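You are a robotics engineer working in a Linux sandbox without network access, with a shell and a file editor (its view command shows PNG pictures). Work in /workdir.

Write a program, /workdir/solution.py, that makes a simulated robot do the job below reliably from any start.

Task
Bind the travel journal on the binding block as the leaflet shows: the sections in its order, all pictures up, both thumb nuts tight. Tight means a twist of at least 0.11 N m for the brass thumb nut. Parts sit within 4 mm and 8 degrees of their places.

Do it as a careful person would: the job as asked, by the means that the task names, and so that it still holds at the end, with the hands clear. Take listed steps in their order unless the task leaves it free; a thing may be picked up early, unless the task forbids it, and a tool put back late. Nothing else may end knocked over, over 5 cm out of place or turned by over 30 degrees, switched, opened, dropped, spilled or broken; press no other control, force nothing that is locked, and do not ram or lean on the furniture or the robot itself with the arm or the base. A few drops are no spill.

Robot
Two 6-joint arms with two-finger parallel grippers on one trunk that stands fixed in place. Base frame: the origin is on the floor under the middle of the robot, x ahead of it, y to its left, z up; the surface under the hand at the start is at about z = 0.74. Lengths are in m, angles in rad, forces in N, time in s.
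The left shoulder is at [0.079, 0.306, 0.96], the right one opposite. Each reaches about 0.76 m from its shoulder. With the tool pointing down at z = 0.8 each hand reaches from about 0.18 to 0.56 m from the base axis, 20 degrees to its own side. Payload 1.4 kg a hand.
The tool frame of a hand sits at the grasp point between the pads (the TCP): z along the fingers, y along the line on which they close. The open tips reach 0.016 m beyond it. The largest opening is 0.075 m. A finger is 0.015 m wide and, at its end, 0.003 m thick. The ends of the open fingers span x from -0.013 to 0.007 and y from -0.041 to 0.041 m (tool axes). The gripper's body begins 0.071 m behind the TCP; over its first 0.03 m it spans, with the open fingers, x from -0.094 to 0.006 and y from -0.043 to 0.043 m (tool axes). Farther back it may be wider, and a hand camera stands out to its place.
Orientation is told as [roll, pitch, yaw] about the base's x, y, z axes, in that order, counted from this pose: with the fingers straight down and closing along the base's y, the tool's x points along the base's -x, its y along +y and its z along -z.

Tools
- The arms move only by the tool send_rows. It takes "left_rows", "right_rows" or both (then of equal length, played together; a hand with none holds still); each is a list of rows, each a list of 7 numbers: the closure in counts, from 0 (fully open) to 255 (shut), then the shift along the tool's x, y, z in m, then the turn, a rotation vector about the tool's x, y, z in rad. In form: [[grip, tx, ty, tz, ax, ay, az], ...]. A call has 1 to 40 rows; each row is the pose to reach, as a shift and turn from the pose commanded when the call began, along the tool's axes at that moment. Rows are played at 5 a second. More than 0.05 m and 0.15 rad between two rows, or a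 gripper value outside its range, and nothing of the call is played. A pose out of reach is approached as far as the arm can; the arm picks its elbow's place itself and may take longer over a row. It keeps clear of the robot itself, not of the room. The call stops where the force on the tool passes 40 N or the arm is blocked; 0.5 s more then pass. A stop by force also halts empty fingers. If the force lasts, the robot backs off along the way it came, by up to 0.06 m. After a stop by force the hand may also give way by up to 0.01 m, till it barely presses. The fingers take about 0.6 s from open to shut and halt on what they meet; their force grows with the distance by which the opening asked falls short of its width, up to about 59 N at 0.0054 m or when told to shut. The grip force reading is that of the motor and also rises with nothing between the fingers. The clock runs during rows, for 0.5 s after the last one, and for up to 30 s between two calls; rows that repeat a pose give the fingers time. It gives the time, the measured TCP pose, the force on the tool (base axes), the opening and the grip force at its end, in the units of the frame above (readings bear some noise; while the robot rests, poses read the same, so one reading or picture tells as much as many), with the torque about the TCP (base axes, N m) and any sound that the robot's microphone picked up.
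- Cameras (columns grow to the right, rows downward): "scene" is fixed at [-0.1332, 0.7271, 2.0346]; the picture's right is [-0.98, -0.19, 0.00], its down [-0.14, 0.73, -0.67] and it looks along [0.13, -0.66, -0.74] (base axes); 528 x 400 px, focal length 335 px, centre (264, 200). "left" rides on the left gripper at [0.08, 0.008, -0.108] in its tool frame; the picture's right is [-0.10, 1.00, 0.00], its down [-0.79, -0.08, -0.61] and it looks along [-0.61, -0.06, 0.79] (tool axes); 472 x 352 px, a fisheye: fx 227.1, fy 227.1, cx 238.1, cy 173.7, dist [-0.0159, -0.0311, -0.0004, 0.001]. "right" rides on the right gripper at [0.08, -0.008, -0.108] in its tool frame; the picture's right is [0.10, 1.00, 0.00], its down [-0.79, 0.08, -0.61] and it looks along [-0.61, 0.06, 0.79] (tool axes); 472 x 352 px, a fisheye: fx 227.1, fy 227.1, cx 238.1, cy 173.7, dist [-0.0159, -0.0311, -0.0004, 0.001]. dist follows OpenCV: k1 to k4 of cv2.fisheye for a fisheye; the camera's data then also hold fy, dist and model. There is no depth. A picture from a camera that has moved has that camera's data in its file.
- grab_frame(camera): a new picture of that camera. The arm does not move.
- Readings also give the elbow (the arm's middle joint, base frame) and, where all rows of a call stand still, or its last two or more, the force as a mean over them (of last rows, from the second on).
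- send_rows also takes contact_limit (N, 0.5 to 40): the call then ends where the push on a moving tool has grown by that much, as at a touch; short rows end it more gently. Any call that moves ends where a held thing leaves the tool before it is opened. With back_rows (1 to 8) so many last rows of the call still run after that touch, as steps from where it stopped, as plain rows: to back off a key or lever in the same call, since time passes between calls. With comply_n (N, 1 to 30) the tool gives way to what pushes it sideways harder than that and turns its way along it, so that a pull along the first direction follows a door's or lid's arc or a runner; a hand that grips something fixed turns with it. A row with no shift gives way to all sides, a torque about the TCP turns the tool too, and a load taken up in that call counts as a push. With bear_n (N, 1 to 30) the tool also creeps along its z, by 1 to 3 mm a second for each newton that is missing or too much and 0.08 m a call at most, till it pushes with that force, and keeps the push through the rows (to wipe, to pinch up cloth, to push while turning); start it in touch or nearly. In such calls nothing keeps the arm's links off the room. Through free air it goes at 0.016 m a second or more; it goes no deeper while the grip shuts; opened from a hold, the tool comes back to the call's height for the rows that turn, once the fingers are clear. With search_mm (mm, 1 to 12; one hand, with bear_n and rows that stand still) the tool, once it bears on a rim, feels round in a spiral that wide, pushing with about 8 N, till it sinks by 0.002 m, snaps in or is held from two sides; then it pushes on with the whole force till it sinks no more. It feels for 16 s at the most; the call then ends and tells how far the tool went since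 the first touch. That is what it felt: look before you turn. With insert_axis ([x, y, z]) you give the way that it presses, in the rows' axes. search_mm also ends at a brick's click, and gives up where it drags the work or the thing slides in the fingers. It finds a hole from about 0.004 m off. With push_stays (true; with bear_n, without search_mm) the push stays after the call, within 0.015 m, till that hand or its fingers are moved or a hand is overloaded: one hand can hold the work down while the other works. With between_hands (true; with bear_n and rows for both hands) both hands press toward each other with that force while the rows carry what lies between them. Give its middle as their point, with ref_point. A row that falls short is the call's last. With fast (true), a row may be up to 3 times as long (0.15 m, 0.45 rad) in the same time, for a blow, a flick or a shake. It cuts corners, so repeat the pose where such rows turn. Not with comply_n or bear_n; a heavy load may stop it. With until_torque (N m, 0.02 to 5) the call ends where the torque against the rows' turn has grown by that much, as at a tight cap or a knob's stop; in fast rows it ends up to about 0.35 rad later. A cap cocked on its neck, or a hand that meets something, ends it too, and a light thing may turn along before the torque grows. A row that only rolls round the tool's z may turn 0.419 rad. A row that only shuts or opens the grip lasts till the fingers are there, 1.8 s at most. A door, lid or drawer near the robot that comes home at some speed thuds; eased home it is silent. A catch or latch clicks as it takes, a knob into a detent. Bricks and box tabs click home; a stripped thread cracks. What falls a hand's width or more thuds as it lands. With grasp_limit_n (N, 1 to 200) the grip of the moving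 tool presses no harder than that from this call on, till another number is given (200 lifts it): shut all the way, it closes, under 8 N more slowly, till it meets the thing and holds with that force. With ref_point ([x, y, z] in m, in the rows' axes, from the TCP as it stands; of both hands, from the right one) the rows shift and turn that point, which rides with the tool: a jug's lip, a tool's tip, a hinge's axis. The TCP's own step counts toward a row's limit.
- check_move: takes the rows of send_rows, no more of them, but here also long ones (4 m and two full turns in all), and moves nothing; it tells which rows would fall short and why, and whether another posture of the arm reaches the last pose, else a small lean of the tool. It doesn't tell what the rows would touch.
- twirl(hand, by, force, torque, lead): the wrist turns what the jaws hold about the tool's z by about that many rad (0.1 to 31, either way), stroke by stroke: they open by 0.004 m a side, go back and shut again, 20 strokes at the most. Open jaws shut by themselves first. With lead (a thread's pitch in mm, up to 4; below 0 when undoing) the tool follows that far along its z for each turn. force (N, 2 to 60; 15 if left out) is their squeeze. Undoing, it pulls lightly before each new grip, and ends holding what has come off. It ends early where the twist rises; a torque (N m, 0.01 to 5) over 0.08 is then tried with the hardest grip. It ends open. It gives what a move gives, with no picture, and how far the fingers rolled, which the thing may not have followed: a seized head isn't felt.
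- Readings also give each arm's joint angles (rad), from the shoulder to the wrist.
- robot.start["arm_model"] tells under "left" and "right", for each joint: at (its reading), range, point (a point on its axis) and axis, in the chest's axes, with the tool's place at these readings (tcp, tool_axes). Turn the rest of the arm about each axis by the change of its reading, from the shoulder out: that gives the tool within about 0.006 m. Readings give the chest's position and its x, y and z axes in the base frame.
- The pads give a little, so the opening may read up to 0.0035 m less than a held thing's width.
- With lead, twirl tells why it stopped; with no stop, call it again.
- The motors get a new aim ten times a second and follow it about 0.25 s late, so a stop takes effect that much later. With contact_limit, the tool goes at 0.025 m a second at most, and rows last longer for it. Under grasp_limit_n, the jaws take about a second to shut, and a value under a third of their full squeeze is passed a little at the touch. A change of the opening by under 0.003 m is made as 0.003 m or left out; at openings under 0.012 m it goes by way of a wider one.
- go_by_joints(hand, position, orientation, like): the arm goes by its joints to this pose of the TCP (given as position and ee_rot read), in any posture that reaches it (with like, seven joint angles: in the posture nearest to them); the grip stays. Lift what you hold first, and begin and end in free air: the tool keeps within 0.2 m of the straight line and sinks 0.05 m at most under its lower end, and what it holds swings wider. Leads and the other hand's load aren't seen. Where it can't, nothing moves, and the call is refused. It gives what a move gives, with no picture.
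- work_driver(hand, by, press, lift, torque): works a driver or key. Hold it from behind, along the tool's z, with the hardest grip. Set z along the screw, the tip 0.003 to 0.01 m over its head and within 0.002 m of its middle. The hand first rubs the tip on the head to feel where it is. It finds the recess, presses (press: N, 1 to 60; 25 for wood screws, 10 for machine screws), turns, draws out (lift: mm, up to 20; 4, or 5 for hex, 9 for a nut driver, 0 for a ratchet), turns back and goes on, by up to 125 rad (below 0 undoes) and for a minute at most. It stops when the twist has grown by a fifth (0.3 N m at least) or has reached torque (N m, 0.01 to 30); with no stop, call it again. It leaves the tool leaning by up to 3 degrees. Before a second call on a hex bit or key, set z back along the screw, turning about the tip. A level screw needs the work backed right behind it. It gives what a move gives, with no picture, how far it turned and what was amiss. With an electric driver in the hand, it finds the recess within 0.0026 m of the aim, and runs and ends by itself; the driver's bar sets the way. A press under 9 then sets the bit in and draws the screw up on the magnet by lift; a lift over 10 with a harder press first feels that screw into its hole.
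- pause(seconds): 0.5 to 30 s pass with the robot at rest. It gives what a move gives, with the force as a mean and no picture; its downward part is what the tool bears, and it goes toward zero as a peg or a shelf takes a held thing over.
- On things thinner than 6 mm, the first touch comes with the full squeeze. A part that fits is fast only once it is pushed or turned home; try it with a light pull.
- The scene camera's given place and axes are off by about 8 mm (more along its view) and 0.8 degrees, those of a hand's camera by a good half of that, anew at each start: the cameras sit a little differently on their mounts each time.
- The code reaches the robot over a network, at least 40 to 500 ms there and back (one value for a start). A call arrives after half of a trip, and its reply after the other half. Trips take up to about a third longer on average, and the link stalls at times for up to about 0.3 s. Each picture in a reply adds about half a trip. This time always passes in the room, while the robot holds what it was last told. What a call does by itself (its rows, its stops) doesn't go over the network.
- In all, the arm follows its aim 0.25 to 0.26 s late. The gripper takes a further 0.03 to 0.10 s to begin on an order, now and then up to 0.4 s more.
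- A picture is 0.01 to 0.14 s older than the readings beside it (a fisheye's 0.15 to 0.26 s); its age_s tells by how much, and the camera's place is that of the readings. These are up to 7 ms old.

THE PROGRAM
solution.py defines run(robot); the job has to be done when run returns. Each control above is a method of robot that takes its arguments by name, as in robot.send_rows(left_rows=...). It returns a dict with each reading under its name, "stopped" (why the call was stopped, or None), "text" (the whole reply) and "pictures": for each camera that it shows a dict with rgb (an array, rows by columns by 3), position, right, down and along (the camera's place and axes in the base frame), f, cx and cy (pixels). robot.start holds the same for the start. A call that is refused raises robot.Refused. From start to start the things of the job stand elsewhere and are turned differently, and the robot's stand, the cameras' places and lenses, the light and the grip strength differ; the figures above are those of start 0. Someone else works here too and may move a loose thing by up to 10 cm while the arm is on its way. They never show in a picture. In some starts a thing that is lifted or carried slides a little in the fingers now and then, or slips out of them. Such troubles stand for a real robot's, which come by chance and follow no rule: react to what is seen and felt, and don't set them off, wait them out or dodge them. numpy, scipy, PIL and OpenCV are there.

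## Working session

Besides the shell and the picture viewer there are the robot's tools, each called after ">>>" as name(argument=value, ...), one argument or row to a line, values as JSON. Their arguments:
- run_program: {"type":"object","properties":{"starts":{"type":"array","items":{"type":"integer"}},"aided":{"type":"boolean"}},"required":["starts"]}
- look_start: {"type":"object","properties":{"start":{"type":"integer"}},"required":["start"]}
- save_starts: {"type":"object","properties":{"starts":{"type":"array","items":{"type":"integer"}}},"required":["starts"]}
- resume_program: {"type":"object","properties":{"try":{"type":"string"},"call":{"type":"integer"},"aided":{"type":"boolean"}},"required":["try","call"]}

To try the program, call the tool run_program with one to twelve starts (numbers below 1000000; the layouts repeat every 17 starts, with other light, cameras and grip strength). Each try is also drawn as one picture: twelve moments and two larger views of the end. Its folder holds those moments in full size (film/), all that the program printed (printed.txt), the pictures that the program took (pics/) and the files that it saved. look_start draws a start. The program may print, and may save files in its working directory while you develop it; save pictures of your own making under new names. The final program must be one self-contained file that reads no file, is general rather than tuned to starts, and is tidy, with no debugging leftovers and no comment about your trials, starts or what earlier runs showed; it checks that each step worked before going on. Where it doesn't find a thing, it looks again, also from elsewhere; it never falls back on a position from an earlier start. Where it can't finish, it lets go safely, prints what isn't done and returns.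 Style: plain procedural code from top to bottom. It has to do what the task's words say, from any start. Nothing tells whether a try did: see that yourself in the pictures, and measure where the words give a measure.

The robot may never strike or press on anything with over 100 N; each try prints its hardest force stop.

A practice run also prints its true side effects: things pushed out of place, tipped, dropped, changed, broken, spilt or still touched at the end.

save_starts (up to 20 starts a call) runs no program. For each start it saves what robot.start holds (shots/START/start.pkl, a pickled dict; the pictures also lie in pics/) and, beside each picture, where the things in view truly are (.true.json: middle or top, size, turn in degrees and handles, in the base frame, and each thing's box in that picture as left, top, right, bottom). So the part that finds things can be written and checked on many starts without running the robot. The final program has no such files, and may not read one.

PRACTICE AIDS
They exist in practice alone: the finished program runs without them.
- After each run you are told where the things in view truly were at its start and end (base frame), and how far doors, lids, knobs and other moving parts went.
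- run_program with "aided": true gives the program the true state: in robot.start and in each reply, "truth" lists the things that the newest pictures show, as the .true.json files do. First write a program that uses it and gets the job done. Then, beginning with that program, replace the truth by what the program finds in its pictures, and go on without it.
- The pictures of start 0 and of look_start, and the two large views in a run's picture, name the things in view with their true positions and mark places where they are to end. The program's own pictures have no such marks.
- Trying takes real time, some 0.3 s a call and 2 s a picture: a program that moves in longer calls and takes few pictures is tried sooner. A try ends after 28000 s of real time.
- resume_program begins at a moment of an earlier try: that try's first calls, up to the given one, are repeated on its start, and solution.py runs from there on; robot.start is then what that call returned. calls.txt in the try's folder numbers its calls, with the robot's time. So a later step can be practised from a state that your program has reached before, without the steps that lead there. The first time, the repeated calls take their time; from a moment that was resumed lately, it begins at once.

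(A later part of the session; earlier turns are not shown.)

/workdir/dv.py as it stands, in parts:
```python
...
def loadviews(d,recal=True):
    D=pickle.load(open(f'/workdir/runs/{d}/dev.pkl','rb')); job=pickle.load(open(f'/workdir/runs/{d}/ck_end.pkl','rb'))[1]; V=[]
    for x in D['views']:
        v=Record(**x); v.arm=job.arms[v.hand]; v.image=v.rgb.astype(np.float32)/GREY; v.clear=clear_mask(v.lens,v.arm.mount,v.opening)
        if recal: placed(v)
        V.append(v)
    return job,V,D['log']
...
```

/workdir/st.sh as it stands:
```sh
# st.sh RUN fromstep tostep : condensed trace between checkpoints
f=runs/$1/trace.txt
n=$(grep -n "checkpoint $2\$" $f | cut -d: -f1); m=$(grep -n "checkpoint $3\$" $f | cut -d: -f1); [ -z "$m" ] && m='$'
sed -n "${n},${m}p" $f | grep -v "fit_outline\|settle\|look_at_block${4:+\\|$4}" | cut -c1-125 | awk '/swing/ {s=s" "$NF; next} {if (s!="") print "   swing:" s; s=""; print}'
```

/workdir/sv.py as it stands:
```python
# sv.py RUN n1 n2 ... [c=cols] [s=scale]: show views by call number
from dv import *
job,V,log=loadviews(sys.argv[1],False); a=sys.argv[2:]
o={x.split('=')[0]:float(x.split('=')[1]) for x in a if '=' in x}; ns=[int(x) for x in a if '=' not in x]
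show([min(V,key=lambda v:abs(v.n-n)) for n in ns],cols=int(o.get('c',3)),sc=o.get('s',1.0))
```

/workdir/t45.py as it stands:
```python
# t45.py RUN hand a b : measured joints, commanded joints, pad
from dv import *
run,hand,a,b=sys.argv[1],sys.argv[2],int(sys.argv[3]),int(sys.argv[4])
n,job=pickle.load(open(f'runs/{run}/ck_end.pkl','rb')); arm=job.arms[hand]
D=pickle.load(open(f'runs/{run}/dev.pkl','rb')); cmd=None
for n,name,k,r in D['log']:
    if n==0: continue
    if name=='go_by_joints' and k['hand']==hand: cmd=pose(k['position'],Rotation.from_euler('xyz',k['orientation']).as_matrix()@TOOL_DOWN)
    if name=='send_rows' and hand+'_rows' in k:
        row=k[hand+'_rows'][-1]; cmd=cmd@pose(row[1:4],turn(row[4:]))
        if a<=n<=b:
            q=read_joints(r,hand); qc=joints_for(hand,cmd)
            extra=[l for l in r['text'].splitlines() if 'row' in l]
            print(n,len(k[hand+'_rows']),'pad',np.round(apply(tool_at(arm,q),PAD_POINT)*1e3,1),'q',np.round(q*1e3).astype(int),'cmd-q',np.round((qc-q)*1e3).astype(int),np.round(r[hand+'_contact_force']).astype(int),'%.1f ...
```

```bash
cd /workdir && cat src/42_spotting.py; sed -n 98,224p src/40_models.py
```

```text
# ---------------------------------------------------------------- spotting the small parts

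TRAY_Z, BOARD_Z, PEG_Z = 0.744, 0.748, 0.756
LYING_BAR = pose((0, 0, 0.009), turn((0, np.radians(97), 0)))
LYING_NUT = pose((0, 0, NUT_RADIUS), turn((0, np.pi / 2, 0)))
BAR_INSIDE = np.vstack([patch(-0.005, 0.005, -0.022, 0.022, 0.01) + (0, 0, 0.003),
                        [(0, y, z) for y in (POST_Y, -POST_Y) for z in np.linspace(0.014, 0.054, 6)]])
BAR_OUTSIDE = np.vstack([border(-0.015, 0.015, -0.033, 0.033, 0.015), [(0, y, 0.068) for y in (POST_Y, -POST_Y)],
                         [(0, y, z) for y in (-0.028, 0, 0.028) for z in (0.03, 0.05)]])
STANDING = np.array([0.004, 0.004, 0.002, 0.005, 0.005, 0.08])


def step_up(x):
    return np.clip(0.5 + x, 0, 1)


def brass_share(image):
    """How surely each pixel shows brass rather than wood, paint or the table."""
    red = image[..., 0] + 0.02
    green, depth = image[..., 1] / red, (1.25 * image[..., 1] - image[..., 2]) / red
    return (step_up((depth - 0.545) / 0.06) * step_up((0.95 - green) / 0.08) * step_up((green - 0.585) / 0.05)
            * step_up((red - 0.4) / 0.2)).astype(np.float32)


def ring(radius, z, count=10):
    angles = np.arange(count) * 2 * np.pi / count
    return np.stack([radius * np.cos(angles), radius * np.sin(angles), np.full(count, z)], 1)


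def brass_blobs(view):
    """The middle pixel of each patch of brass nearby, and its area in square millimetres."""
    share = cv2.GaussianBlur(brass_share(view.image), (0, 0), 1.0) * view.clear
    _, _, stats, middles = cv2.connectedComponentsWithStats((share > 0.4).astype(np.uint8))
    away = np.linalg.norm(on_plane(view, middles[1:], BOARD_Z) - view.T[:3, 3], axis=1)
    areas = stats[1:, cv2.CC_STAT_AREA] * (1000 * away / view.lens.f) ** 2
    return share, [(pixel, area) for pixel, area, d in zip(middles[1:], areas, away) if d < 0.42 and 25 < area < 3000]


def dark_spots(view, z):
    """Places at this height where a dark spot has a brighter, warm ring all round it."""
    plan = from_above(view, z, 0.001, farthest=0.36)
    grey = cv2.GaussianBlur(plan.image.sum(-1), (0, 0), 1.0)
    steps = np.round(ring(5.5, 0, 8)[:, :2]).astype(int)
    around = np.sort([np.roll(grey * plan.clear, step, (0, 1)) for step in steps], 0)
    warm = cv2.blur(plan.image[..., 0] - plan.image[..., 2], (11, 11)) > 0.2
    depth = (around[1] - cv2.blur(grey, (3, 3))) / (around[4] + 0.3) * warm * (around[0] > 0) * plan.clear
    peaks = np.argwhere((depth > 0.04) & (depth == cv2.dilate(depth, np.ones((9, 9), np.uint8))))
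    return [plan.points[i, j] for i, j in sorted(peaks.tolist(), key=lambda at: -depth[at[0], at[1]])[:12]]


def bar_guesses(view, share, pixel):
    """The standing and the lying pose that best cover a patch of brass."""
    guesses = []
    places = on_plane(view, pixel, TABLE_Z + 0.01) + patch(-0.035, 0.035, -0.035, 0.035, 0.0035) - 0.01 * UP
    for stance, span in ((np.eye(4), np.pi), (LYING_BAR, 2 * np.pi)):
        best = []
        for yaw in np.arange(0, span, np.pi / 15):
            T = flat_pose(0, 0, 0, yaw) @ stance
            inside, outside = (sample(share, project(view, places[:, None] + apply(T, points))).mean(1)
                               for points in (BAR_INSIDE, BAR_OUTSIDE))
            score = inside - 0.6 * outside
            best.append((score.max(), shifted(T, places[score.argmax()])))
        score, T = max(best, key=lambda b: b[0])
        guesses += [T] if score > 0.25 else []
    return guesses


def small_guesses(view, kind):
    if kind == "washer":
        return [pose(p - UP * WASHER_HEIGHT / 2) for p in dark_spots(view, PEG_Z + WASHER_HEIGHT)]
    share, blobs = brass_blobs(view)
    if kind == "bar":
        return [T for pixel, area in blobs if area > 120 for T in bar_guesses(view, share, pixel)]
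    middles = [on_plane(view, pixel, TABLE_Z + 0.007) for pixel, area in blobs if area < 500]
    return ([pose(p) for p in middles] + [pose(p - UP * NUT_HEIGHT / 2) for p in dark_spots(view, TABLE_Z + NUT_HEIGHT)]
            + [flat_pose(p[0], p[1], TABLE_Z, yaw) @ LYING_NUT for p in middles for yaw in np.arange(4) * np.pi / 4])


def material_fit(view, T, kind):
    """How well the colours on and round a small part at this pose suit it, from 0 to 1."""
    def shown(points):
        pixels = project(view, apply(T, points))
        return sample(view.image, pixels)[sample(view.clear, pixels) > 0.99]

    eye = apply(inverse(T), view.T[:3, 3])
    if kind == "bar":
        inside, outside = shown(BAR_INSIDE), shown(BAR_OUTSIDE)
    else:
        half, radius = (NUT_HEIGHT / 2, NUT_RADIUS) if kind == "nut" else (WASHER_HEIGHT / 2, WASHER_RADIUS)
        side = ring(radius, 0, 24)
        inside = shown(np.vstack([ring(0.69 * radius, np.copysign(half, eye[2]))]
                                 + [side[unit(side) @ unit(eye * (1, 1, 0)) > 0.6]] * (kind == "nut")))
        outside = shown(ring(2 * radius, 0))
    if len(inside) < 4 or len(outside) < 4:
        return 0.0
    if kind == "washer":
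        red, green, blue = np.median(inside, 0)
        tan = step_up((green / red - 0.69) / 0.06) * step_up((0.73 - blue / red) / 0.1)
        return tan * (1 - brass_share(inside).mean())
    glare = 0.7 * (inside[:, 1] * GREY > 215)
    return float(np.clip(1.5 * (np.maximum(brass_share(inside), glare).mean() - brass_share(outside).mean()), 0, 1))


def fit_small(view, T, kind, spread=STANDING):
    """Fits a small part's outline; its merit, from 0 to 1, counts edges and colours."""
    lying = abs(T[2, 2]) < 0.7
    spread = np.r_[spread[:5], 0.3] if lying and kind == "nut" else spread
    scale = view.lens.f / np.linalg.norm(T[:3, 3] - view.T[:3, 3])
    fit = fit_outline(view, T, outline_of(kind), spread, (max(0.004 * scale, 3), max(0.0025 * scale, 2.5), 2, 2))
    fit.merit = fit.support * material_fit(view, fit.T, kind) * min(fit.seen / 0.8, 1) if fit.count else 0.0
    return fit


def spot_small(view, kind):
    """All that looks like a bar, a nut or a washer in a picture, the likeliest first."""
    found = []
    for fit in sorted((fit_small(view, T, kind) for T in small_guesses(view, kind)), key=lambda fit: -fit.merit):
        if fit.merit > 0.3 and all(distance(fit.T, other.T) > 0.012 for other in found):
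            found.append(fit)
    return found


def slid_to(view, T, z):
    """The pose moved along the line of sight to this height."""
    ray = T[:3, 3] - view.T[:3, 3]
    return shifted(T, ray * (z - T[2, 3]) / ray[2])


def table_height(T, kind):
    """The height of a small part's frame when it rests on the table in this stance."""
    lying = abs(T[2, 2]) < 0.7
    return TABLE_Z + {"bar": 0.009 * lying, "nut": NUT_RADIUS if lying else NUT_HEIGHT / 2, "washer": WASHER_HEIGHT / 2}[kind]


def agreed_places(sightings, kind):
    """Poses at which the lines of sight of several views meet, each with its weight, the weightiest first."""
    places = []
    while sightings and len(places) < 5:
        eyes = np.array([view.T[:3, 3] for view, _ in sightings])
        rays = unit(np.array([fit.T[:3, 3] for _, fit in sightings]) - eyes)
        merits = np.array([fit.merit for _, fit in sightings]) ** 3
        options = []
        for view, fit in sightings:
            for rise in np.arange(0, 0.075, 0.001):
                T = slid_to(view, fit.T, table_height(fit.T, kind) + rise)
                misses = np.linalg.norm(np.cross(T[:3, 3] - eyes, rays), axis=1)
                weight = merits @ np.exp(-0.5 * (misses / 0.002) ** 2) * (1 - 3 * rise) + 0.3 * fit.merit ** 3
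                options.append(Record(T=T, weight=weight, misses=misses))
        places.append(max(options, key=lambda option: option.weight))
        sightings = [s for s, miss in zip(sightings, places[-1].misses) if miss > 0.008]
    return places
            (LIKE_PAPER, np.vstack([digits + (0, v, 0) for v in (-0.004, 0.004)]), 0.4),
            (LIKE_WOOD, border(-0.115, 0.115, -0.063, 0.063), -0.8)]


# The bar's frame lies in the middle of its underside, a nut's and a washer's in their middle; z is the bore.
BAR_HALF, BAR_THICKNESS = np.array([0.009, 0.027]), 0.004
POST_Y, POST_RADIUS, POST_TOP, POST_FLAT = 0.018, 0.0027, 0.06, 0.0012
NUT_RADIUS, NUT_HEIGHT = 0.0073, 0.013
WASHER_RADIUS, WASHER_HEIGHT = 0.009, 0.005


def box_corners(low, high):
    return np.array([(x, y, z) for x in (low[0], high[0]) for y in (low[1], high[1]) for z in (low[2], high[2])])


def rod_edges(centre, radius, z0, z1, eye, like, sigma=0.35):
    """The two sides of an upright rod as the eye sees them."""
    across = np.cross(UP, unit((eye - centre) * (1, 1, 0)))
    return [line_edge(centre + s * radius * across + z0 * UP, centre + s * radius * across + z1 * UP, s * across,
                      like, 0.003, sigma) for s in (1, -1)]


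def arc_toward(eye, count, span):
    return np.arctan2(eye[1], eye[0]) + np.linspace(-span, span, count)


def post_edges(eye, lowest):
    edges = []
    for y in (POST_Y, -POST_Y):
        foot, tip = np.array([0, y, 0]), np.array([0, y, POST_TOP])
        across = unit(np.cross(UP, eye - tip))
        tip = tip + 0.7 * POST_FLAT * np.cross(UP, across) * np.sign(eye[2] - POST_TOP)
        edges += rod_edges(foot, POST_RADIUS, lowest, POST_TOP - 0.005, eye, like_brass)
        edges.append(line_edge(tip - 0.0007 * across, tip + 0.0007 * across, np.cross(eye - tip, across), like_any))
    return edges


def bar_outline(eye):
    edges = post_edges(eye, 0.012)
    face, back = (BAR_THICKNESS, 0) if eye[2] > 0 else (0, BAR_THICKNESS)
    for edge in box_edges(-BAR_HALF[0], BAR_HALF[0], -BAR_HALF[1], BAR_HALF[1], face, 1, like_shiny, trim=0.0025):
        steep = (eye - edge.points[0]) @ edge.outward[0] / abs(eye[2])
        if steep > 0:
            edge.points[:, 2] = back if steep > 1.2 else 0.7 * face + 0.3 * back
            edge.sigma = 0.35 + min(steep, 0.6)
        edges.append(edge)
    return edges


def nut_outline(eye):
    end = np.copysign(NUT_HEIGHT / 2, eye[2])
    edges = rod_edges(np.zeros(3), NUT_RADIUS, -0.005, 0.005, eye, like_brass, 0.5)
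    edges.append(arc_edge((0, 0, end), NUT_RADIUS, arc_toward(-eye, 13, 1.35), 1, like_brass))
    edges.append(arc_edge((0, 0, -end), NUT_RADIUS, arc_toward(eye, 9, 1.35), 1, like_brass, 0.7))
    if abs(unit(eye)[2]) > 0.5:
        edges.append(arc_edge((0, 0, end), 0.0028, np.arange(10) * np.pi / 5, -1, like_brighter))
    return edges


def washer_outline(eye):
    top = (0, 0, WASHER_HEIGHT / 2)
    return [arc_edge(top, WASHER_RADIUS, arc_toward(-eye, 24, 3.01), 1, like_any),
            arc_edge(top, 0.0034, arc_toward(-eye, 9, 1.9), -1, like_brighter)]


def kind_of(name):
    return "plate" if name in PAINTS else name.split()[-1]


def outline_of(name):
    if name in PAINTS:
        return plate_outline(name)
    return {"block": block_outline(True), "bar": bar_outline, "nut": nut_outline, "washer": washer_outline}[kind_of(name)]


def boxes_of(name):
    """Boxes, each as its lowest and highest corner, that hold a thing."""
    if name in PAINTS:
        return [(np.r_[-PLATE_HALF, -thickness(name)], np.r_[PLATE_HALF, 0])]
    if name == "block":
        return [(np.r_[-BLOCK_HALF, TABLE_Z - BLOCK_Z], np.r_[BLOCK_HALF, BLOCK_BASE]),
                ((-0.09, -0.034, BLOCK_BASE), (-0.057, 0.034, 0)), ((-0.057, -0.022, BLOCK_BASE), (0.087, 0.022, 0))]
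    if name == "bar":
        return [(np.r_[-BAR_HALF, 0], np.r_[BAR_HALF, BAR_THICKNESS])] + [
            ((-POST_RADIUS, y - POST_RADIUS, 0), (POST_RADIUS, y + POST_RADIUS, POST_TOP)) for y in (POST_Y, -POST_Y)]
    half = np.array((NUT_RADIUS, NUT_RADIUS, NUT_HEIGHT / 2) if kind_of(name) == "nut" else
                    (WASHER_RADIUS, WASHER_RADIUS, WASHER_HEIGHT / 2))
    return [(-half, half)]


def corners_of(name):
    return np.vstack([box_corners(*box) for box in boxes_of(name)])


def paint_misses(colour):
    """How unlike each paint a colour is, allowing for more or less light and for sheen."""
    gains, sheens = [a.reshape(-1, 1) for a in np.meshgrid(np.geomspace(0.55, 1.7, 40), np.arange(-30, 61, 5))]
    odd = (np.log(gains[:, 0]) / 0.2) ** 2 + (sheens[:, 0] / 15) ** 2
    return {name: ((((np.clip(gains * paint + sheens, 0, 255) - colour) / (4 + 0.025 * colour)) ** 2).sum(1) + odd).min()
            for name, paint in PAINTS.items()}


def colour_at(view, points):
    """The middle colour at those points that the view shows, or None."""
    pixels = project(view, points)
    shown = sample(view.clear, pixels) > 0.99
    return np.median(sample(view.image, pixels)[shown], 0) * GREY if shown.sum() >= 4 else None


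def has_paint(view, T, name):
    colour = colour_at(view, apply(T, plate_marks(name)[0][1]))
    misses = paint_misses(colour) if colour is not None else None
    return misses is not None and misses[name] < min(misses.values()) + 3


def spot_flat(view, name, z, spread):
    """Looks all over a picture for the block or a plate that lies at about this height."""
    plan = from_above(view, z + (BLOCK_BASE / 2 if name == "block" else 0), 0.0025)
    marks, fits = block_marks() if name == "block" else plate_marks(name), []
    yaws, count, slips = np.arange(48) * np.pi / 24, 2, [(0, 0, 0)]
    if name == "back":  # it looks alike from both ends, and much like its own shadow
        yaws, count, slips = yaws[:24], 3, patch(-0.015, 0.015, -0.012, 0.012, 0.013)
    for T in match_pattern(plan, marks, yaws, count):
        T[2, 3] = z
        fits += [fit_outline(view, T @ pose(slip), outline_of(name), spread, (10, 7, 5, 3, 2, 2)) for slip in slips]
    fits = [fit for fit in fits if fit.support > 0.6 and fit.seen > 0.55 and (name == "block" or has_paint(view, fit.T, name))]
    return max(fits, key=worth, default=None)
```

View /workdir/v/a.png

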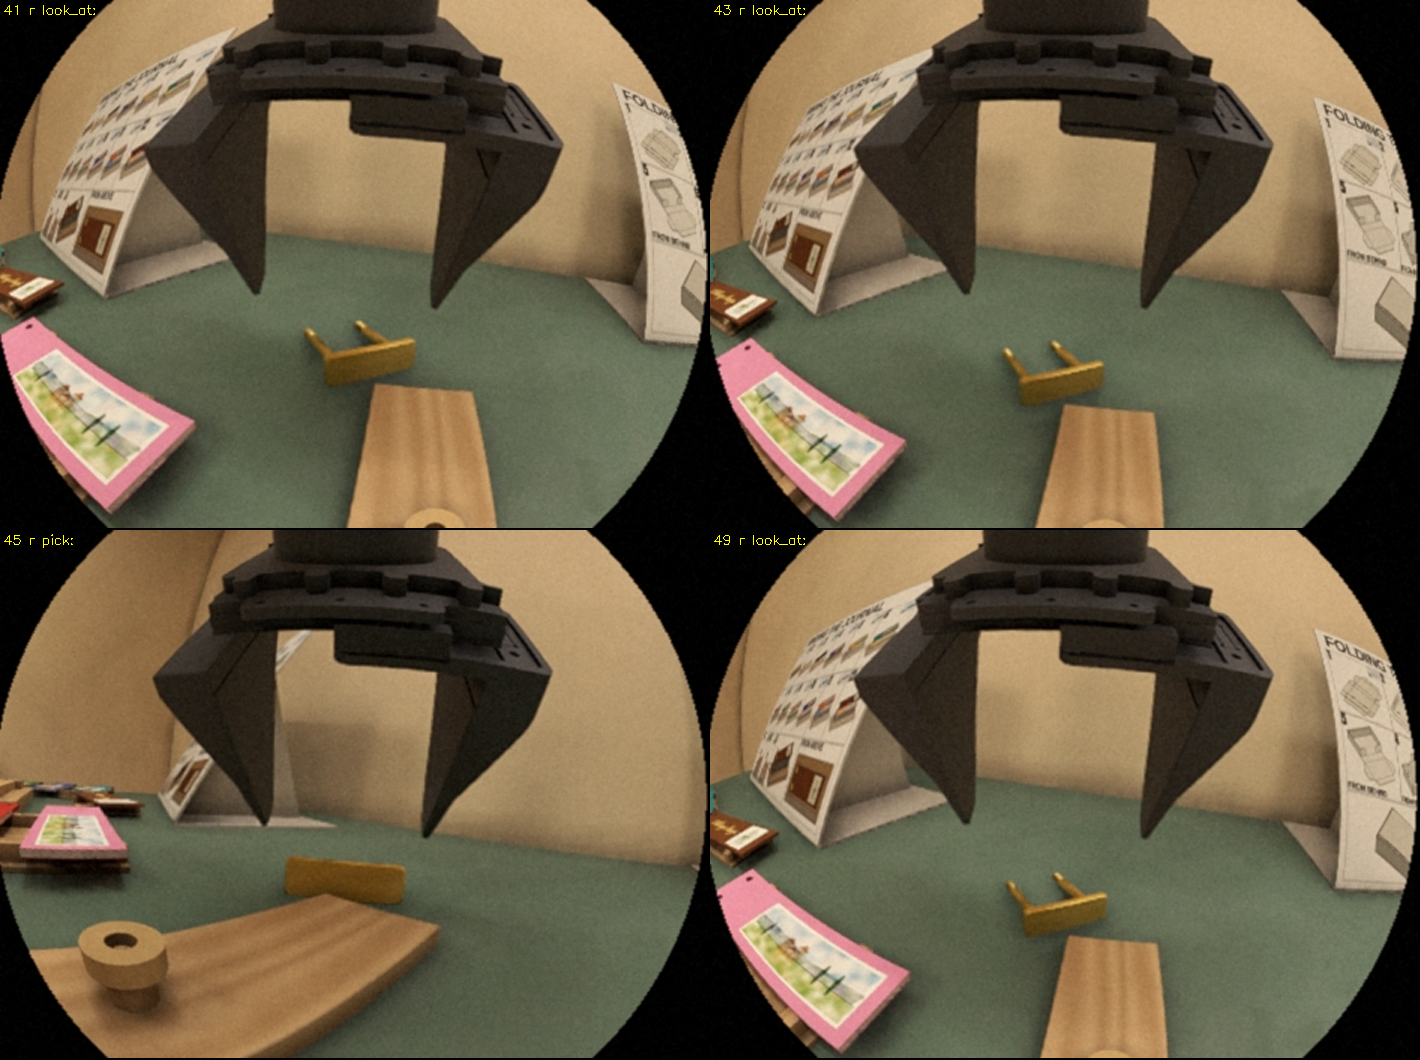

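```bash
cd /workdir && awk '$1>=62 && $1<=152' runs/033_start9/trace.txt | cut -c1-150 | head -60; python sv.py 033_start9 66 70 76 78 80 82 c=3 s=1.05; python - <<'E'
from dv import *
job,V,log=loadviews('033_start9',False)
print([(v.n,v.tag) for v in V if 60<v.n<100])
for v in V:
    if 60<v.n<100: print(v.n,[(t['centre'],t['yaw'],t['tilt'],t['foot_top_z']) for t in v.truth or [] if 'bar' in t['name'] and 'centre' in t])
E
```

```text
  63    170   fit_small  -> fit s0.77 v1.00 m0.77 <483.3 141.3 770.2 y47.5 l0.1>
  63    170   see bar -> <483.4 141.3 770.0 y47.5 l0.1>
  67    178   settle  -> 3.117
  68    180   shut -> 41.0
  70    182   see_held  -> 0.000824
  70    182   pick -> True
  71    185  [STOPPED send_rows: stopped in row 7 (left hand): the held thing left the tool; the commanded pose is now the measured one]
  73    186  !! set_bar: the left arm was stopped: stopped in row 7 (left hand): the held thing left the tool; the commanded pose is now the measured 
  73    186 free_hands 
  75    190 set_bar 
  75    190  inspect_small bar
  77    196   fit_small  -> fit s0.22 v1.00 m0.00 <485.0 147.8 754.1 y45.4 l0.1>
  79    202   fit_small  -> fit s0.21 v1.00 m0.02 <486.4 146.3 755.0 y50.6 l0.0>
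  79    202   inspect_small -> False
  87    221  likely_places (,,,) bar -> ()
 117    279  likely_places . bar -> (<523.9 143.4 763.0 y122.4 l83.0>) (5s cpu)
 117    279  inspect_small bar
 120    295   fit_small  -> fit s0.19 v1.00 m0.09 <523.9 141.3 762.7 y126.5 l83.0>
 122    302   fit_small  -> fit s0.27 v1.00 m0.06 <518.8 144.7 766.3 y123.4 l83.1>
 122    302   inspect_small -> False
 152    358  likely_places . bar -> () (5s cpu)
 152    358  !! set_bar: the bar is not to be found
 152    358 free_hands 
[(63, 'pick:'), (70, 'pick:'), (77, 'look_at:'), (79, 'look_at:'), (81, 'look_at:'), (83, 'look_at:'), (85, 'look_at:'), (87, 'look_at:'), (89, 'survey_views:'), (91, 'survey_views:'), (93, 'survey_views:'), (95, 'survey_views:'), (97, 'survey_views:'), (99, 'survey_views:')]
63 [([0.484, 0.142, 0.8], -133.0, 0, [0.77, 0.829])]
70 [([0.481, 0.144, 0.817], -133.0, 1, [0.787, 0.847])]
77 [([0.537, 0.143, 0.79], -93.0, 23, [0.751, 0.828])]
79 [([0.537, 0.143, 0.79], -93.0, 23, [0.751, 0.828])]
81 [([0.537, 0.143, 0.79], -93.0, 23, [0.751, 0.828])]
83 [([0.537, 0.143, 0.79], -93.0, 23, [0.751, 0.828])]
85 [([0.537, 0.143, 0.79], -93.0, 23, [0.751, 0.828])]
87 [([0.537, 0.143, 0.79], -93.0, 23, [0.751, 0.828])]
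89 [([0.537, 0.143, 0.79], -93.0, 23, [0.751, 0.828])]
91 [([0.537, 0.143, 0.79], -93.0, 23, [0.751, 0.828])]
93 [([0.537, 0.143, 0.79], -93.0, 23, [0.751, 0.828])]
95 [([0.537, 0.143, 0.79], -93.0, 23, [0.751, 0.828])]
97 [([0.537, 0.143, 0.79], -93.0, 23, [0.751, 0.828])]
99 [([0.537, 0.143, 0.79], -93.0, 23, [0.751, 0.828])]
```

```bash
cd /workdir && python sv.py 033_start9 63 70 77 81 83 85 c=3 s=1.05; python t45.py 033_start9 left 64 73
```

```text
64 14 pad [484.9 141.5 809.1] q [ -321   829  1285   969  1440 -1152] cmd-q [  9  15  19 -12  -7 -10] [0 0 1] 59.0 
65 3 pad [481.4 143.2 810.5] q [ -321   827  1283   988  1437 -1150] cmd-q [  0 -30  -1  -4  -7  -2] [ 0  0 -1] 59.0 
66 3 pad [485.2 141.6 811. ] q [ -321   827  1281   974  1439 -1150] cmd-q [ 0 -4 -1 -5 -2  0] [0 0 0] 59.0 
67 3 pad [481.6 142.8 806.3] q [ -321   838  1281   983  1439 -1150] cmd-q [ 0 14 -3  5  0  0] [-2  1 -1] 59.0 
68 7 pad [482.3 142.5 807.1] q [ -321   836  1281   981  1439 -1150] cmd-q [ 0 -2 -3  2  0  0] [-1  0  0] 41.0 
69 7 pad [481.4 142.8 824.8] q [ -321   819  1239  1047  1439 -1150] cmd-q [  0 -35 -16  10   0   0] [ 0  0 -2] 41.0 
71 40 pad [481.9 141.8 896.1] q [ -323   778  1025  1295  1439 -1148] cmd-q [ 153 -149  312 -154  282 2547] [ 1  0 -1] 21.5 stopped in row 7 (left hand): the held thing left the tool; the commanded pose i
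```

View /workdir/v/a.png

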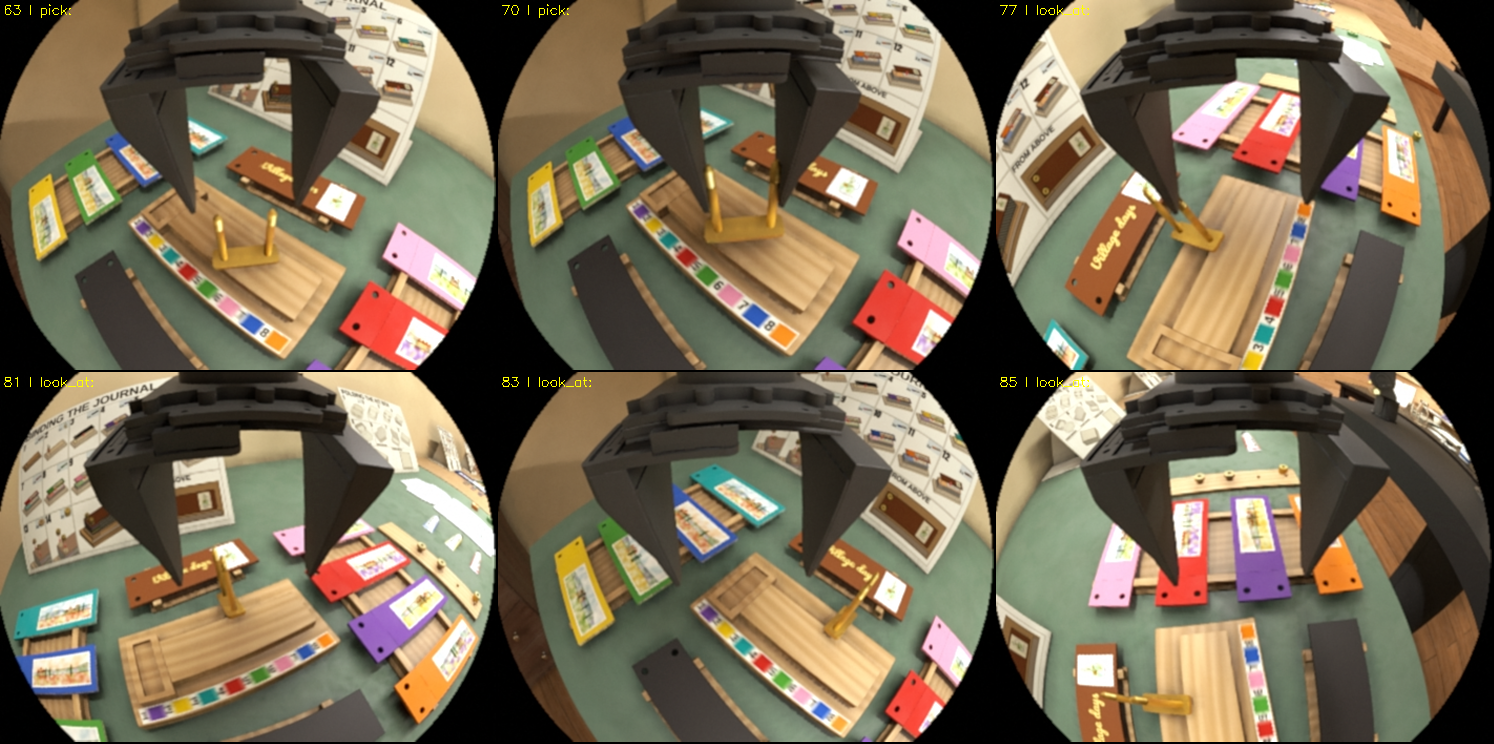

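```bash
cd /workdir && ./st.sh 033_start12 0 2 "plan_move\|see_held" | cut -c1-110 | awk '/too_high/ {s=s" "$NF*1000; next} {if (s!="") print "   h:" s; s=""; print}' | tail -50; python - <<'E'
from dv import *
job,V,log=loadviews('033_start12',False)
last=None
for v in V:
    if 40<v.n<330:
        x=[(t['name'][:9],t['centre'],t['yaw'],t['tilt'],t['foot_top_z']) for t in v.truth or [] if ('bar' in t['name'] or 'back cov' in t['name']) and 'centre' in t]
        if x!=last and (v.held is None or v.held[0]=='purple'): print(v.n,v.tag,x)
        last=x
E
```

```text
  41    106   fit_small  -> fit s0.81 v1.00 m0.81 <274.4 -220.3 738.3 y27.6 l0.2>
  43    112   fit_small  -> fit s0.86 v1.00 m0.86 <273.7 -220.0 737.8 y26.7 l0.4>
  43    112   inspect_small -> True
  43    112  stand_bar_on_block (,)
  43    112   pick bar R c2.5 p[ 0.  0. 40.] t-16 r0 y-0 via<459.2 72.2 775.0 y-74.3 l0.0>
  45    117    fit_small  -> fit s0.81 v1.00 m0.81 <272.7 -220.6 739.4 y27.5 l1.2>
  45    117    see bar -> <272.7 -220.6 739.4 y27.5 l1.2>
  48    124    shut -> 40.9
  50    126    pick -> True
  53    136   see block 0.12 -> <459.1 122.8 768.9 y-89.1 l0.0>
  53    136   put_down 
  58    148  pick bar L c0.1 p[ 0.  0. 40.] t8 r0 y-0
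  62    159   fit_small  -> fit s0.98 v1.00 m0.98 <458.3 71.3 771.1 y-75.0 l0.6>
  62    159   see bar -> <458.4 70.7 770.0 y-75.0 l0.6>
  66    167   shut -> 40.9
  68    169   pick -> True
  70    174  see block 0.12 -> <459.0 122.2 769.5 y-89.1 l0.0>
   h: -3.65
  73    185  rub_in  -> True
  75    188  bar_is_seated L
  76    188   see block -> <460.0 122.4 771.1 y-89.2 l0.0>
  76    188   fit_small  -> fit s0.90 v1.00 m0.90 <455.9 196.4 768.9 y-87.6 l2.5>
  76    188   bar_is_seated -> True
  76    188 ## checkpoint 1
  76    188 lay_plate back
  76    188  pick back L c0.1 p[-18.   0.   0.] t0 r0 y-0
  79    194   see back -> <333.3 160.3 757.4 y-68.6 l0.0>
  81    199   shut -> 55.3
  83    201   pick -> True
  85    206  see block 0.12 -> <459.3 122.1 769.6 y-89.1 l0.0>
   h: 2.205
  94    224  see block 0.12 -> <458.6 122.1 769.3 y-89.2 l0.0>
   h: 1.687
 102    240  see block 0.12 -> <459.2 122.4 769.5 y-89.0 l0.0>
   h: 1.629
 110    257  see block 0.12 -> <458.8 122.0 769.4 y-89.1 l0.0>
   h: 2.012
 118    273  see block 0.12 -> <459.5 122.8 769.4 y-88.9 l0.0>
   h: 2.37
 139    307  see block 0.12 -> <459.0 122.9 768.8 y-89.1 l0.0>
   h: 3.463
 147    323  see block 0.12 -> <459.4 122.9 769.2 y-89.1 l0.0>
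   h: 2.693
 159    347  see block 0.12 -> <458.9 123.1 768.8 y-89.0 l0.0>
   h: 3.053
 170    368  see block 0.12 -> <459.5 123.2 769.2 y-88.9 l0.0>
   h: -10.85 -0.6692
 180    387  plate_is_down L back <0.0 0.0 3.5 y0.0 l0.0>
 181    387   plate_is_down -> True
 181    387 ## checkpoint 2
41 look_at: [('brass pos', [0.275, -0.22, 0.77], -153.0, 0, [0.74, 0.799]), ('black bac', [0.334, 0.161, 0.756], -68.0, 0, [0.754, 0.757])]
62 pick: [('brass pos', [0.459, 0.072, 0.8], 106.0, 0, [0.77, 0.829]), ('black bac', [0.334, 0.161, 0.756], -68.0, 0, [0.754, 0.757])]
76 checking_views: [('brass pos', [0.456, 0.198, 0.8], 93.0, 0, [0.77, 0.829]), ('black bac', [0.334, 0.161, 0.756], -68.0, 0, [0.754, 0.757])]
181 checking_views:back [('brass pos', [0.457, 0.202, 0.8], 91.0, 0, [0.77, 0.829]), ('black bac', [0.459, 0.129, 0.774], -89.0, 2, [0.77, 0.778])]
195 lay_plate:purple [('brass pos', [0.457, 0.201, 0.8], 91.0, 0, [0.77, 0.829]), ('black bac', [0.459, 0.129, 0.774], -89.0, 2, [0.77, 0.778])]
198 look_at_block:purple [('brass pos', [0.457, 0.202, 0.8], 91.0, 0, [0.77, 0.829]), ('black bac', [0.459, 0.129, 0.774], -89.0, 2, [0.77, 0.778])]
203 lay_plate:purple [('brass pos', [0.457, 0.201, 0.8], 91.0, 0, [0.77, 0.829]), ('black bac', [0.459, 0.129, 0.774], -89.0, 1, [0.77, 0.778])]
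206 look_at_block:purple [('brass pos', [0.457, 0.202, 0.8], 91.0, 0, [0.77, 0.829]), ('black bac', [0.459, 0.129, 0.774], -89.0, 2, [0.77, 0.778])]
212 lay_plate:purple [('brass pos', [0.457, 0.201, 0.8], 91.0, 1, [0.77, 0.829]), ('black bac', [0.459, 0.129, 0.774], -89.0, 1, [0.77, 0.778])]
215 look_at_block:purple [('brass pos', [0.457, 0.202, 0.8], 91.0, 0, [0.77, 0.829]), ('black bac', [0.459, 0.129, 0.774], -89.0, 2, [0.77, 0.778])]
220 lay_plate:purple [('brass pos', [0.457, 0.201, 0.8], 91.0, 1, [0.77, 0.829]), ('black bac', [0.459, 0.129, 0.774], -89.0, 1, [0.77, 0.778])]
223 look_at_block:purple [('brass pos', [0.457, 0.202, 0.8], 91.0, 0, [0.77, 0.829]), ('black bac', [0.459, 0.129, 0.774], -89.0, 2, [0.77, 0.778])]
232 lay_plate:purple [('brass pos', [0.457, 0.201, 0.8], 91.0, 0, [0.77, 0.829]), ('black bac', [0.459, 0.129, 0.774], -89.0, 1, [0.77, 0.778])]
235 look_at_block:purple [('brass pos', [0.457, 0.202, 0.8], 91.0, 0, [0.77, 0.829]), ('black bac', [0.459, 0.129, 0.774], -89.0, 2, [0.77, 0.778])]
244 lay_plate:purple [('brass pos', [0.457, 0.201, 0.8], 91.0, 1, [0.77, 0.829]), ('black bac', [0.459, 0.129, 0.774], -89.0, 1, [0.77, 0.778])]
247 look_at_block:purple [('brass pos', [0.457, 0.202, 0.8], 91.0, 0, [0.77, 0.829]), ('black bac', [0.459, 0.129, 0.774], -89.0, 2, [0.77, 0.778])]
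267 lay_plate:purple [('brass pos', [0.457, 0.201, 0.8], 91.0, 1, [0.77, 0.829]), ('black bac', [0.459, 0.129, 0.774], -89.0, 1, [0.77, 0.778])]
270 look_at_block:purple [('brass pos', [0.457, 0.202, 0.8], 91.0, 0, [0.77, 0.829]), ('black bac', [0.459, 0.129, 0.774], -89.0, 2, [0.77, 0.778])]
285 lay_plate:purple [('brass pos', [0.459, 0.2, 0.8], 91.0, 4, [0.769, 0.831]), ('black bac', [0.46, 0.129, 0.775], -89.0, 3, [0.77, 0.78])]
288 look_at_block:purple [('brass pos', [0.458, 0.2, 0.799], 91.0, 4, [0.769, 0.829]), ('black bac', [0.46, 0.129, 0.774], -89.0, 2, [0.77, 0.778])]
297 lay_plate:purple [('brass pos', [0.458, 0.199, 0.799], 91.0, 5, [0.769, 0.829]), ('black bac', [0.46, 0.129, 0.774], -89.0, 2, [0.77, 0.778])]
300 look_at_block:purple [('brass pos', [0.458, 0.192, 0.797], 91.0, 19, [0.766, 0.828]), ('black bac', [0.46, 0.125, 0.774], -89.0, 2, [0.77, 0.779])]
```

```bash
cd /workdir && awk '$1>=62 && $1<=77' runs/033_start12/trace.txt | cut -c1-130; python t45.py 033_start12 left 63 76; python t54.py 033_start12 033_start7 033_start8 033_start15 033_start13 033_start5; for s in 7 8 15 13 5; do ./st.sh 033_start$s 0 1 | awk '/too_high/ {s=s" "$NF*1000; next} /rub_in/ {print "   h:" s, $NF; s=""}'; done; grep -n "GRIP_FORCE =" src/*.py; python sv.py 033_start12 68 70 76 85 c=2 s=1.5
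```

```text
  62    159   fit_small  -> fit s0.98 v1.00 m0.98 <458.3 71.3 771.1 y-75.0 l0.6>
  62    159   see bar -> <458.4 70.7 770.0 y-75.0 l0.6>
  65    165   settle  -> 0.7857
  66    167   shut -> 40.9
  68    169   see_held  -> 0.002518
  68    169   pick -> True
  70    174  see_held  -> 0.0002894
  70    174  fit_outline  -> fit s0.81 v0.54 m0.00 <459.3 122.2 769.3 y-89.2 l1.1>
  70    174  fit_outline  -> fit s0.79 v0.53 m0.00 <459.0 122.2 769.5 y-89.1 l0.4>
  70    174  see block 0.12 -> <459.0 122.2 769.5 y-89.1 l0.0>
  70    174  look_at_block  -> (,<459.0 122.2 769.5 y-89.1 l0.0>)
  71    177  settle  -> 0.3908
  72    180  too_high  -> -0.00365
  73    185  rub_in  -> True
  75    188  bar_is_seated L
  76    188   fit_outline  -> fit s0.86 v0.65 m0.00 <460.2 122.2 771.0 y-89.2 l0.6>
  76    188   fit_outline  -> fit s0.85 v0.66 m0.00 <460.0 122.4 771.1 y-89.2 l0.4>
  76    188   see block -> <460.0 122.4 771.1 y-89.2 l0.0>
  76    188   fit_small  -> fit s0.90 v1.00 m0.90 <455.9 196.4 768.9 y-87.6 l2.5>
  76    188   bar_is_seated -> True
  76    188 ## checkpoint 1
  76    188 lay_plate back
  76    188  plan_move  -> L c0.1 p[-18.   0.   0.] t0 r0 y-0
  76    188  pick back L c0.1 p[-18.   0.   0.] t0 r0 y-0
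63 14 pad [459.6  70.8 811.4] q [-564  833 1258  894 1653  721] cmd-q [  6  23  16 -13  12  12] [ 1 -2  1] 59.1 
64 3 pad [458.6  71.2 808.4] q [-565  840 1258  894 1651  719] cmd-q [ 1 20 -3  0  2  2] [-2  1  0] 59.1 
65 3 pad [459.1  70.9 810.4] q [-565  836 1257  895 1651  719] cmd-q [  0 -30  -2  -1   0   0] [1 0 0] 59.1 
66 7 pad [458.8  71.1 809.2] q [-565  838 1258  894 1651  719] cmd-q [ 0 -6 -4  1  0  0] [1 0 1] 40.9 
67 7 pad [456.7  72.4 826. ] q [-565  817 1227  955 1651  719] cmd-q [  0 -31 -28  15   0   0] [ 0  0 -2] 40.9 
69 25 pad [457.3 197.2 825.9] q [-312  606 1592  850 1681 1201] cmd-q [ 5 18 10 -9  8 12] [0 1 0] 40.9 
71 9 pad [458.1 195.2 814.2] q [-319  618 1623  794 1674 1196] cmd-q [ -8  17  11 -10 -15  -9] [0 0 0] 40.9 
72 10 pad [455.4 196.2 806.9] q [-318  637 1623  794 1676 1197] cmd-q [-1 28 -3  0 -2 -1] [-2  0  3] 40.9 
73 22 pad [455.4 196.9 806.9] q [-318  639 1620  798 1672 1197] cmd-q [  0  26   0 -16 -11   0] [-2  0  5] 40.9 
74 4 pad [455.1 196.6 806.9] q [-318  639 1620  799 1674 1197] cmd-q [ 0 -3 -3 -1 -2  0] [0 0 1] 59.9 
75 8 pad [454.9 196.7 835.4] q [-318  597 1567  897 1674 1197] cmd-q [  0 -27 -19  13   0   0] [ 1  0 -1] 59.9 
033_start12
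53 est-true [-0.2  0.7 -0.5] dyaw 0.1 tilt 1 lean 0.5 blk z 768.8 s 0.94 H [-11.6   0.1  49.1]
70 est-true [ 1.6  0.4 -3. ] dyaw -1.9 tilt 0 lean 0.2 blk z 769.4 s 0.82 H [ 3.1 -0.  50.8]
033_start7
51 est-true [-0.2  0.7  0. ] dyaw -0.7 tilt 1 lean 0.6 blk z 769.4 s 0.92 H [20.5  0.2 45.3]
68 est-true [-0.8  0.7  0. ] dyaw -0.9 tilt 2 lean 1.5 blk z 770.6 s 0.77 H [11.4  0.1 47.3]
033_start8
52 est-true [ 1.7 -1.   1.7] dyaw 0.7 tilt 1 lean 1.2 blk z 770.8 s 0.85 H [20.   0.1 45.3]
68 est-true [ 1.2  0.4 -1.5] dyaw 0.6 tilt 1 lean 0.4 blk z 769.2 s 0.85 H [ 4.9  0.1 51. ]
033_start15
54 est-true [ 0.   0.3 -0. ] dyaw 0.2 tilt 1 lean 0.7 blk z 770.9 s 0.89 H [18.9  0.4 47.5]
70 est-true [ 1.1  0.6 -1.2] dyaw -0.0 tilt 1 lean 0.5 blk z 769.5 s 0.84 H [ 9.9  0.  49.2]
95 est-true [ 0.7  0.6 -0.6] dyaw 0.1 tilt 1 lean 0.2 blk z 769.8 s 0.86 H [ 9.5 -0.2 49.2]
033_start13
55 est-true [ 0.1 -0.2 -0.8] dyaw -1.0 tilt 1 lean 0.9 blk z 769.9 s 0.86 H [19.3  0.7 46.8]
72 est-true [ 0.9  0.2 -1.1] dyaw -1.9 tilt 1 lean 0.3 blk z 769.4 s 0.84 H [10.7  0.3 49.7]
033_start5
51 est-true [-0.3  1.1 -0.4] dyaw -0.7 tilt 0 lean 0.7 blk z 769.5 s 0.93 H [ 3.   0.1 51. ]
66 est-true [-0.1  2.2  0.3] dyaw -0.6 tilt 1 lean 0.5 blk z 770.1 s 0.82 H [ 5.4 -0.4 50. ]
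87 est-true [-0.8  0.9 -1.2] dyaw 0.2 tilt 4 lean 0.3 blk z 770.0 s 0.85 H [ 7.2 -0.6 50.3]
   h: -3.963 True
   h: -4.566 True
   h: -1.145 -0.9106 -1.316 -1.353 -1.32 -1.346 -1.308 -1.832 -1.275 -1.334 -1.293 -1.342 -1.304 -1.36 -1.798 False
   h: -0.0977 -4.371 True
   h: -0.9201 -5.171 True
   h: 0.09338 -0.2472 0.08953 0.2173 -0.6169 -0.2322 0.1182 -0.3793 -0.5796 -0.2325 -0.6817 -0.4766 -0.6406 -0.8472 -0.6113 False
   h: 1.089 -4.401 True
src/55_grasps.py:6:GRIP_FORCE = {"plate": 25, "bar": 25, "washer": 15, "nut": 15}
```

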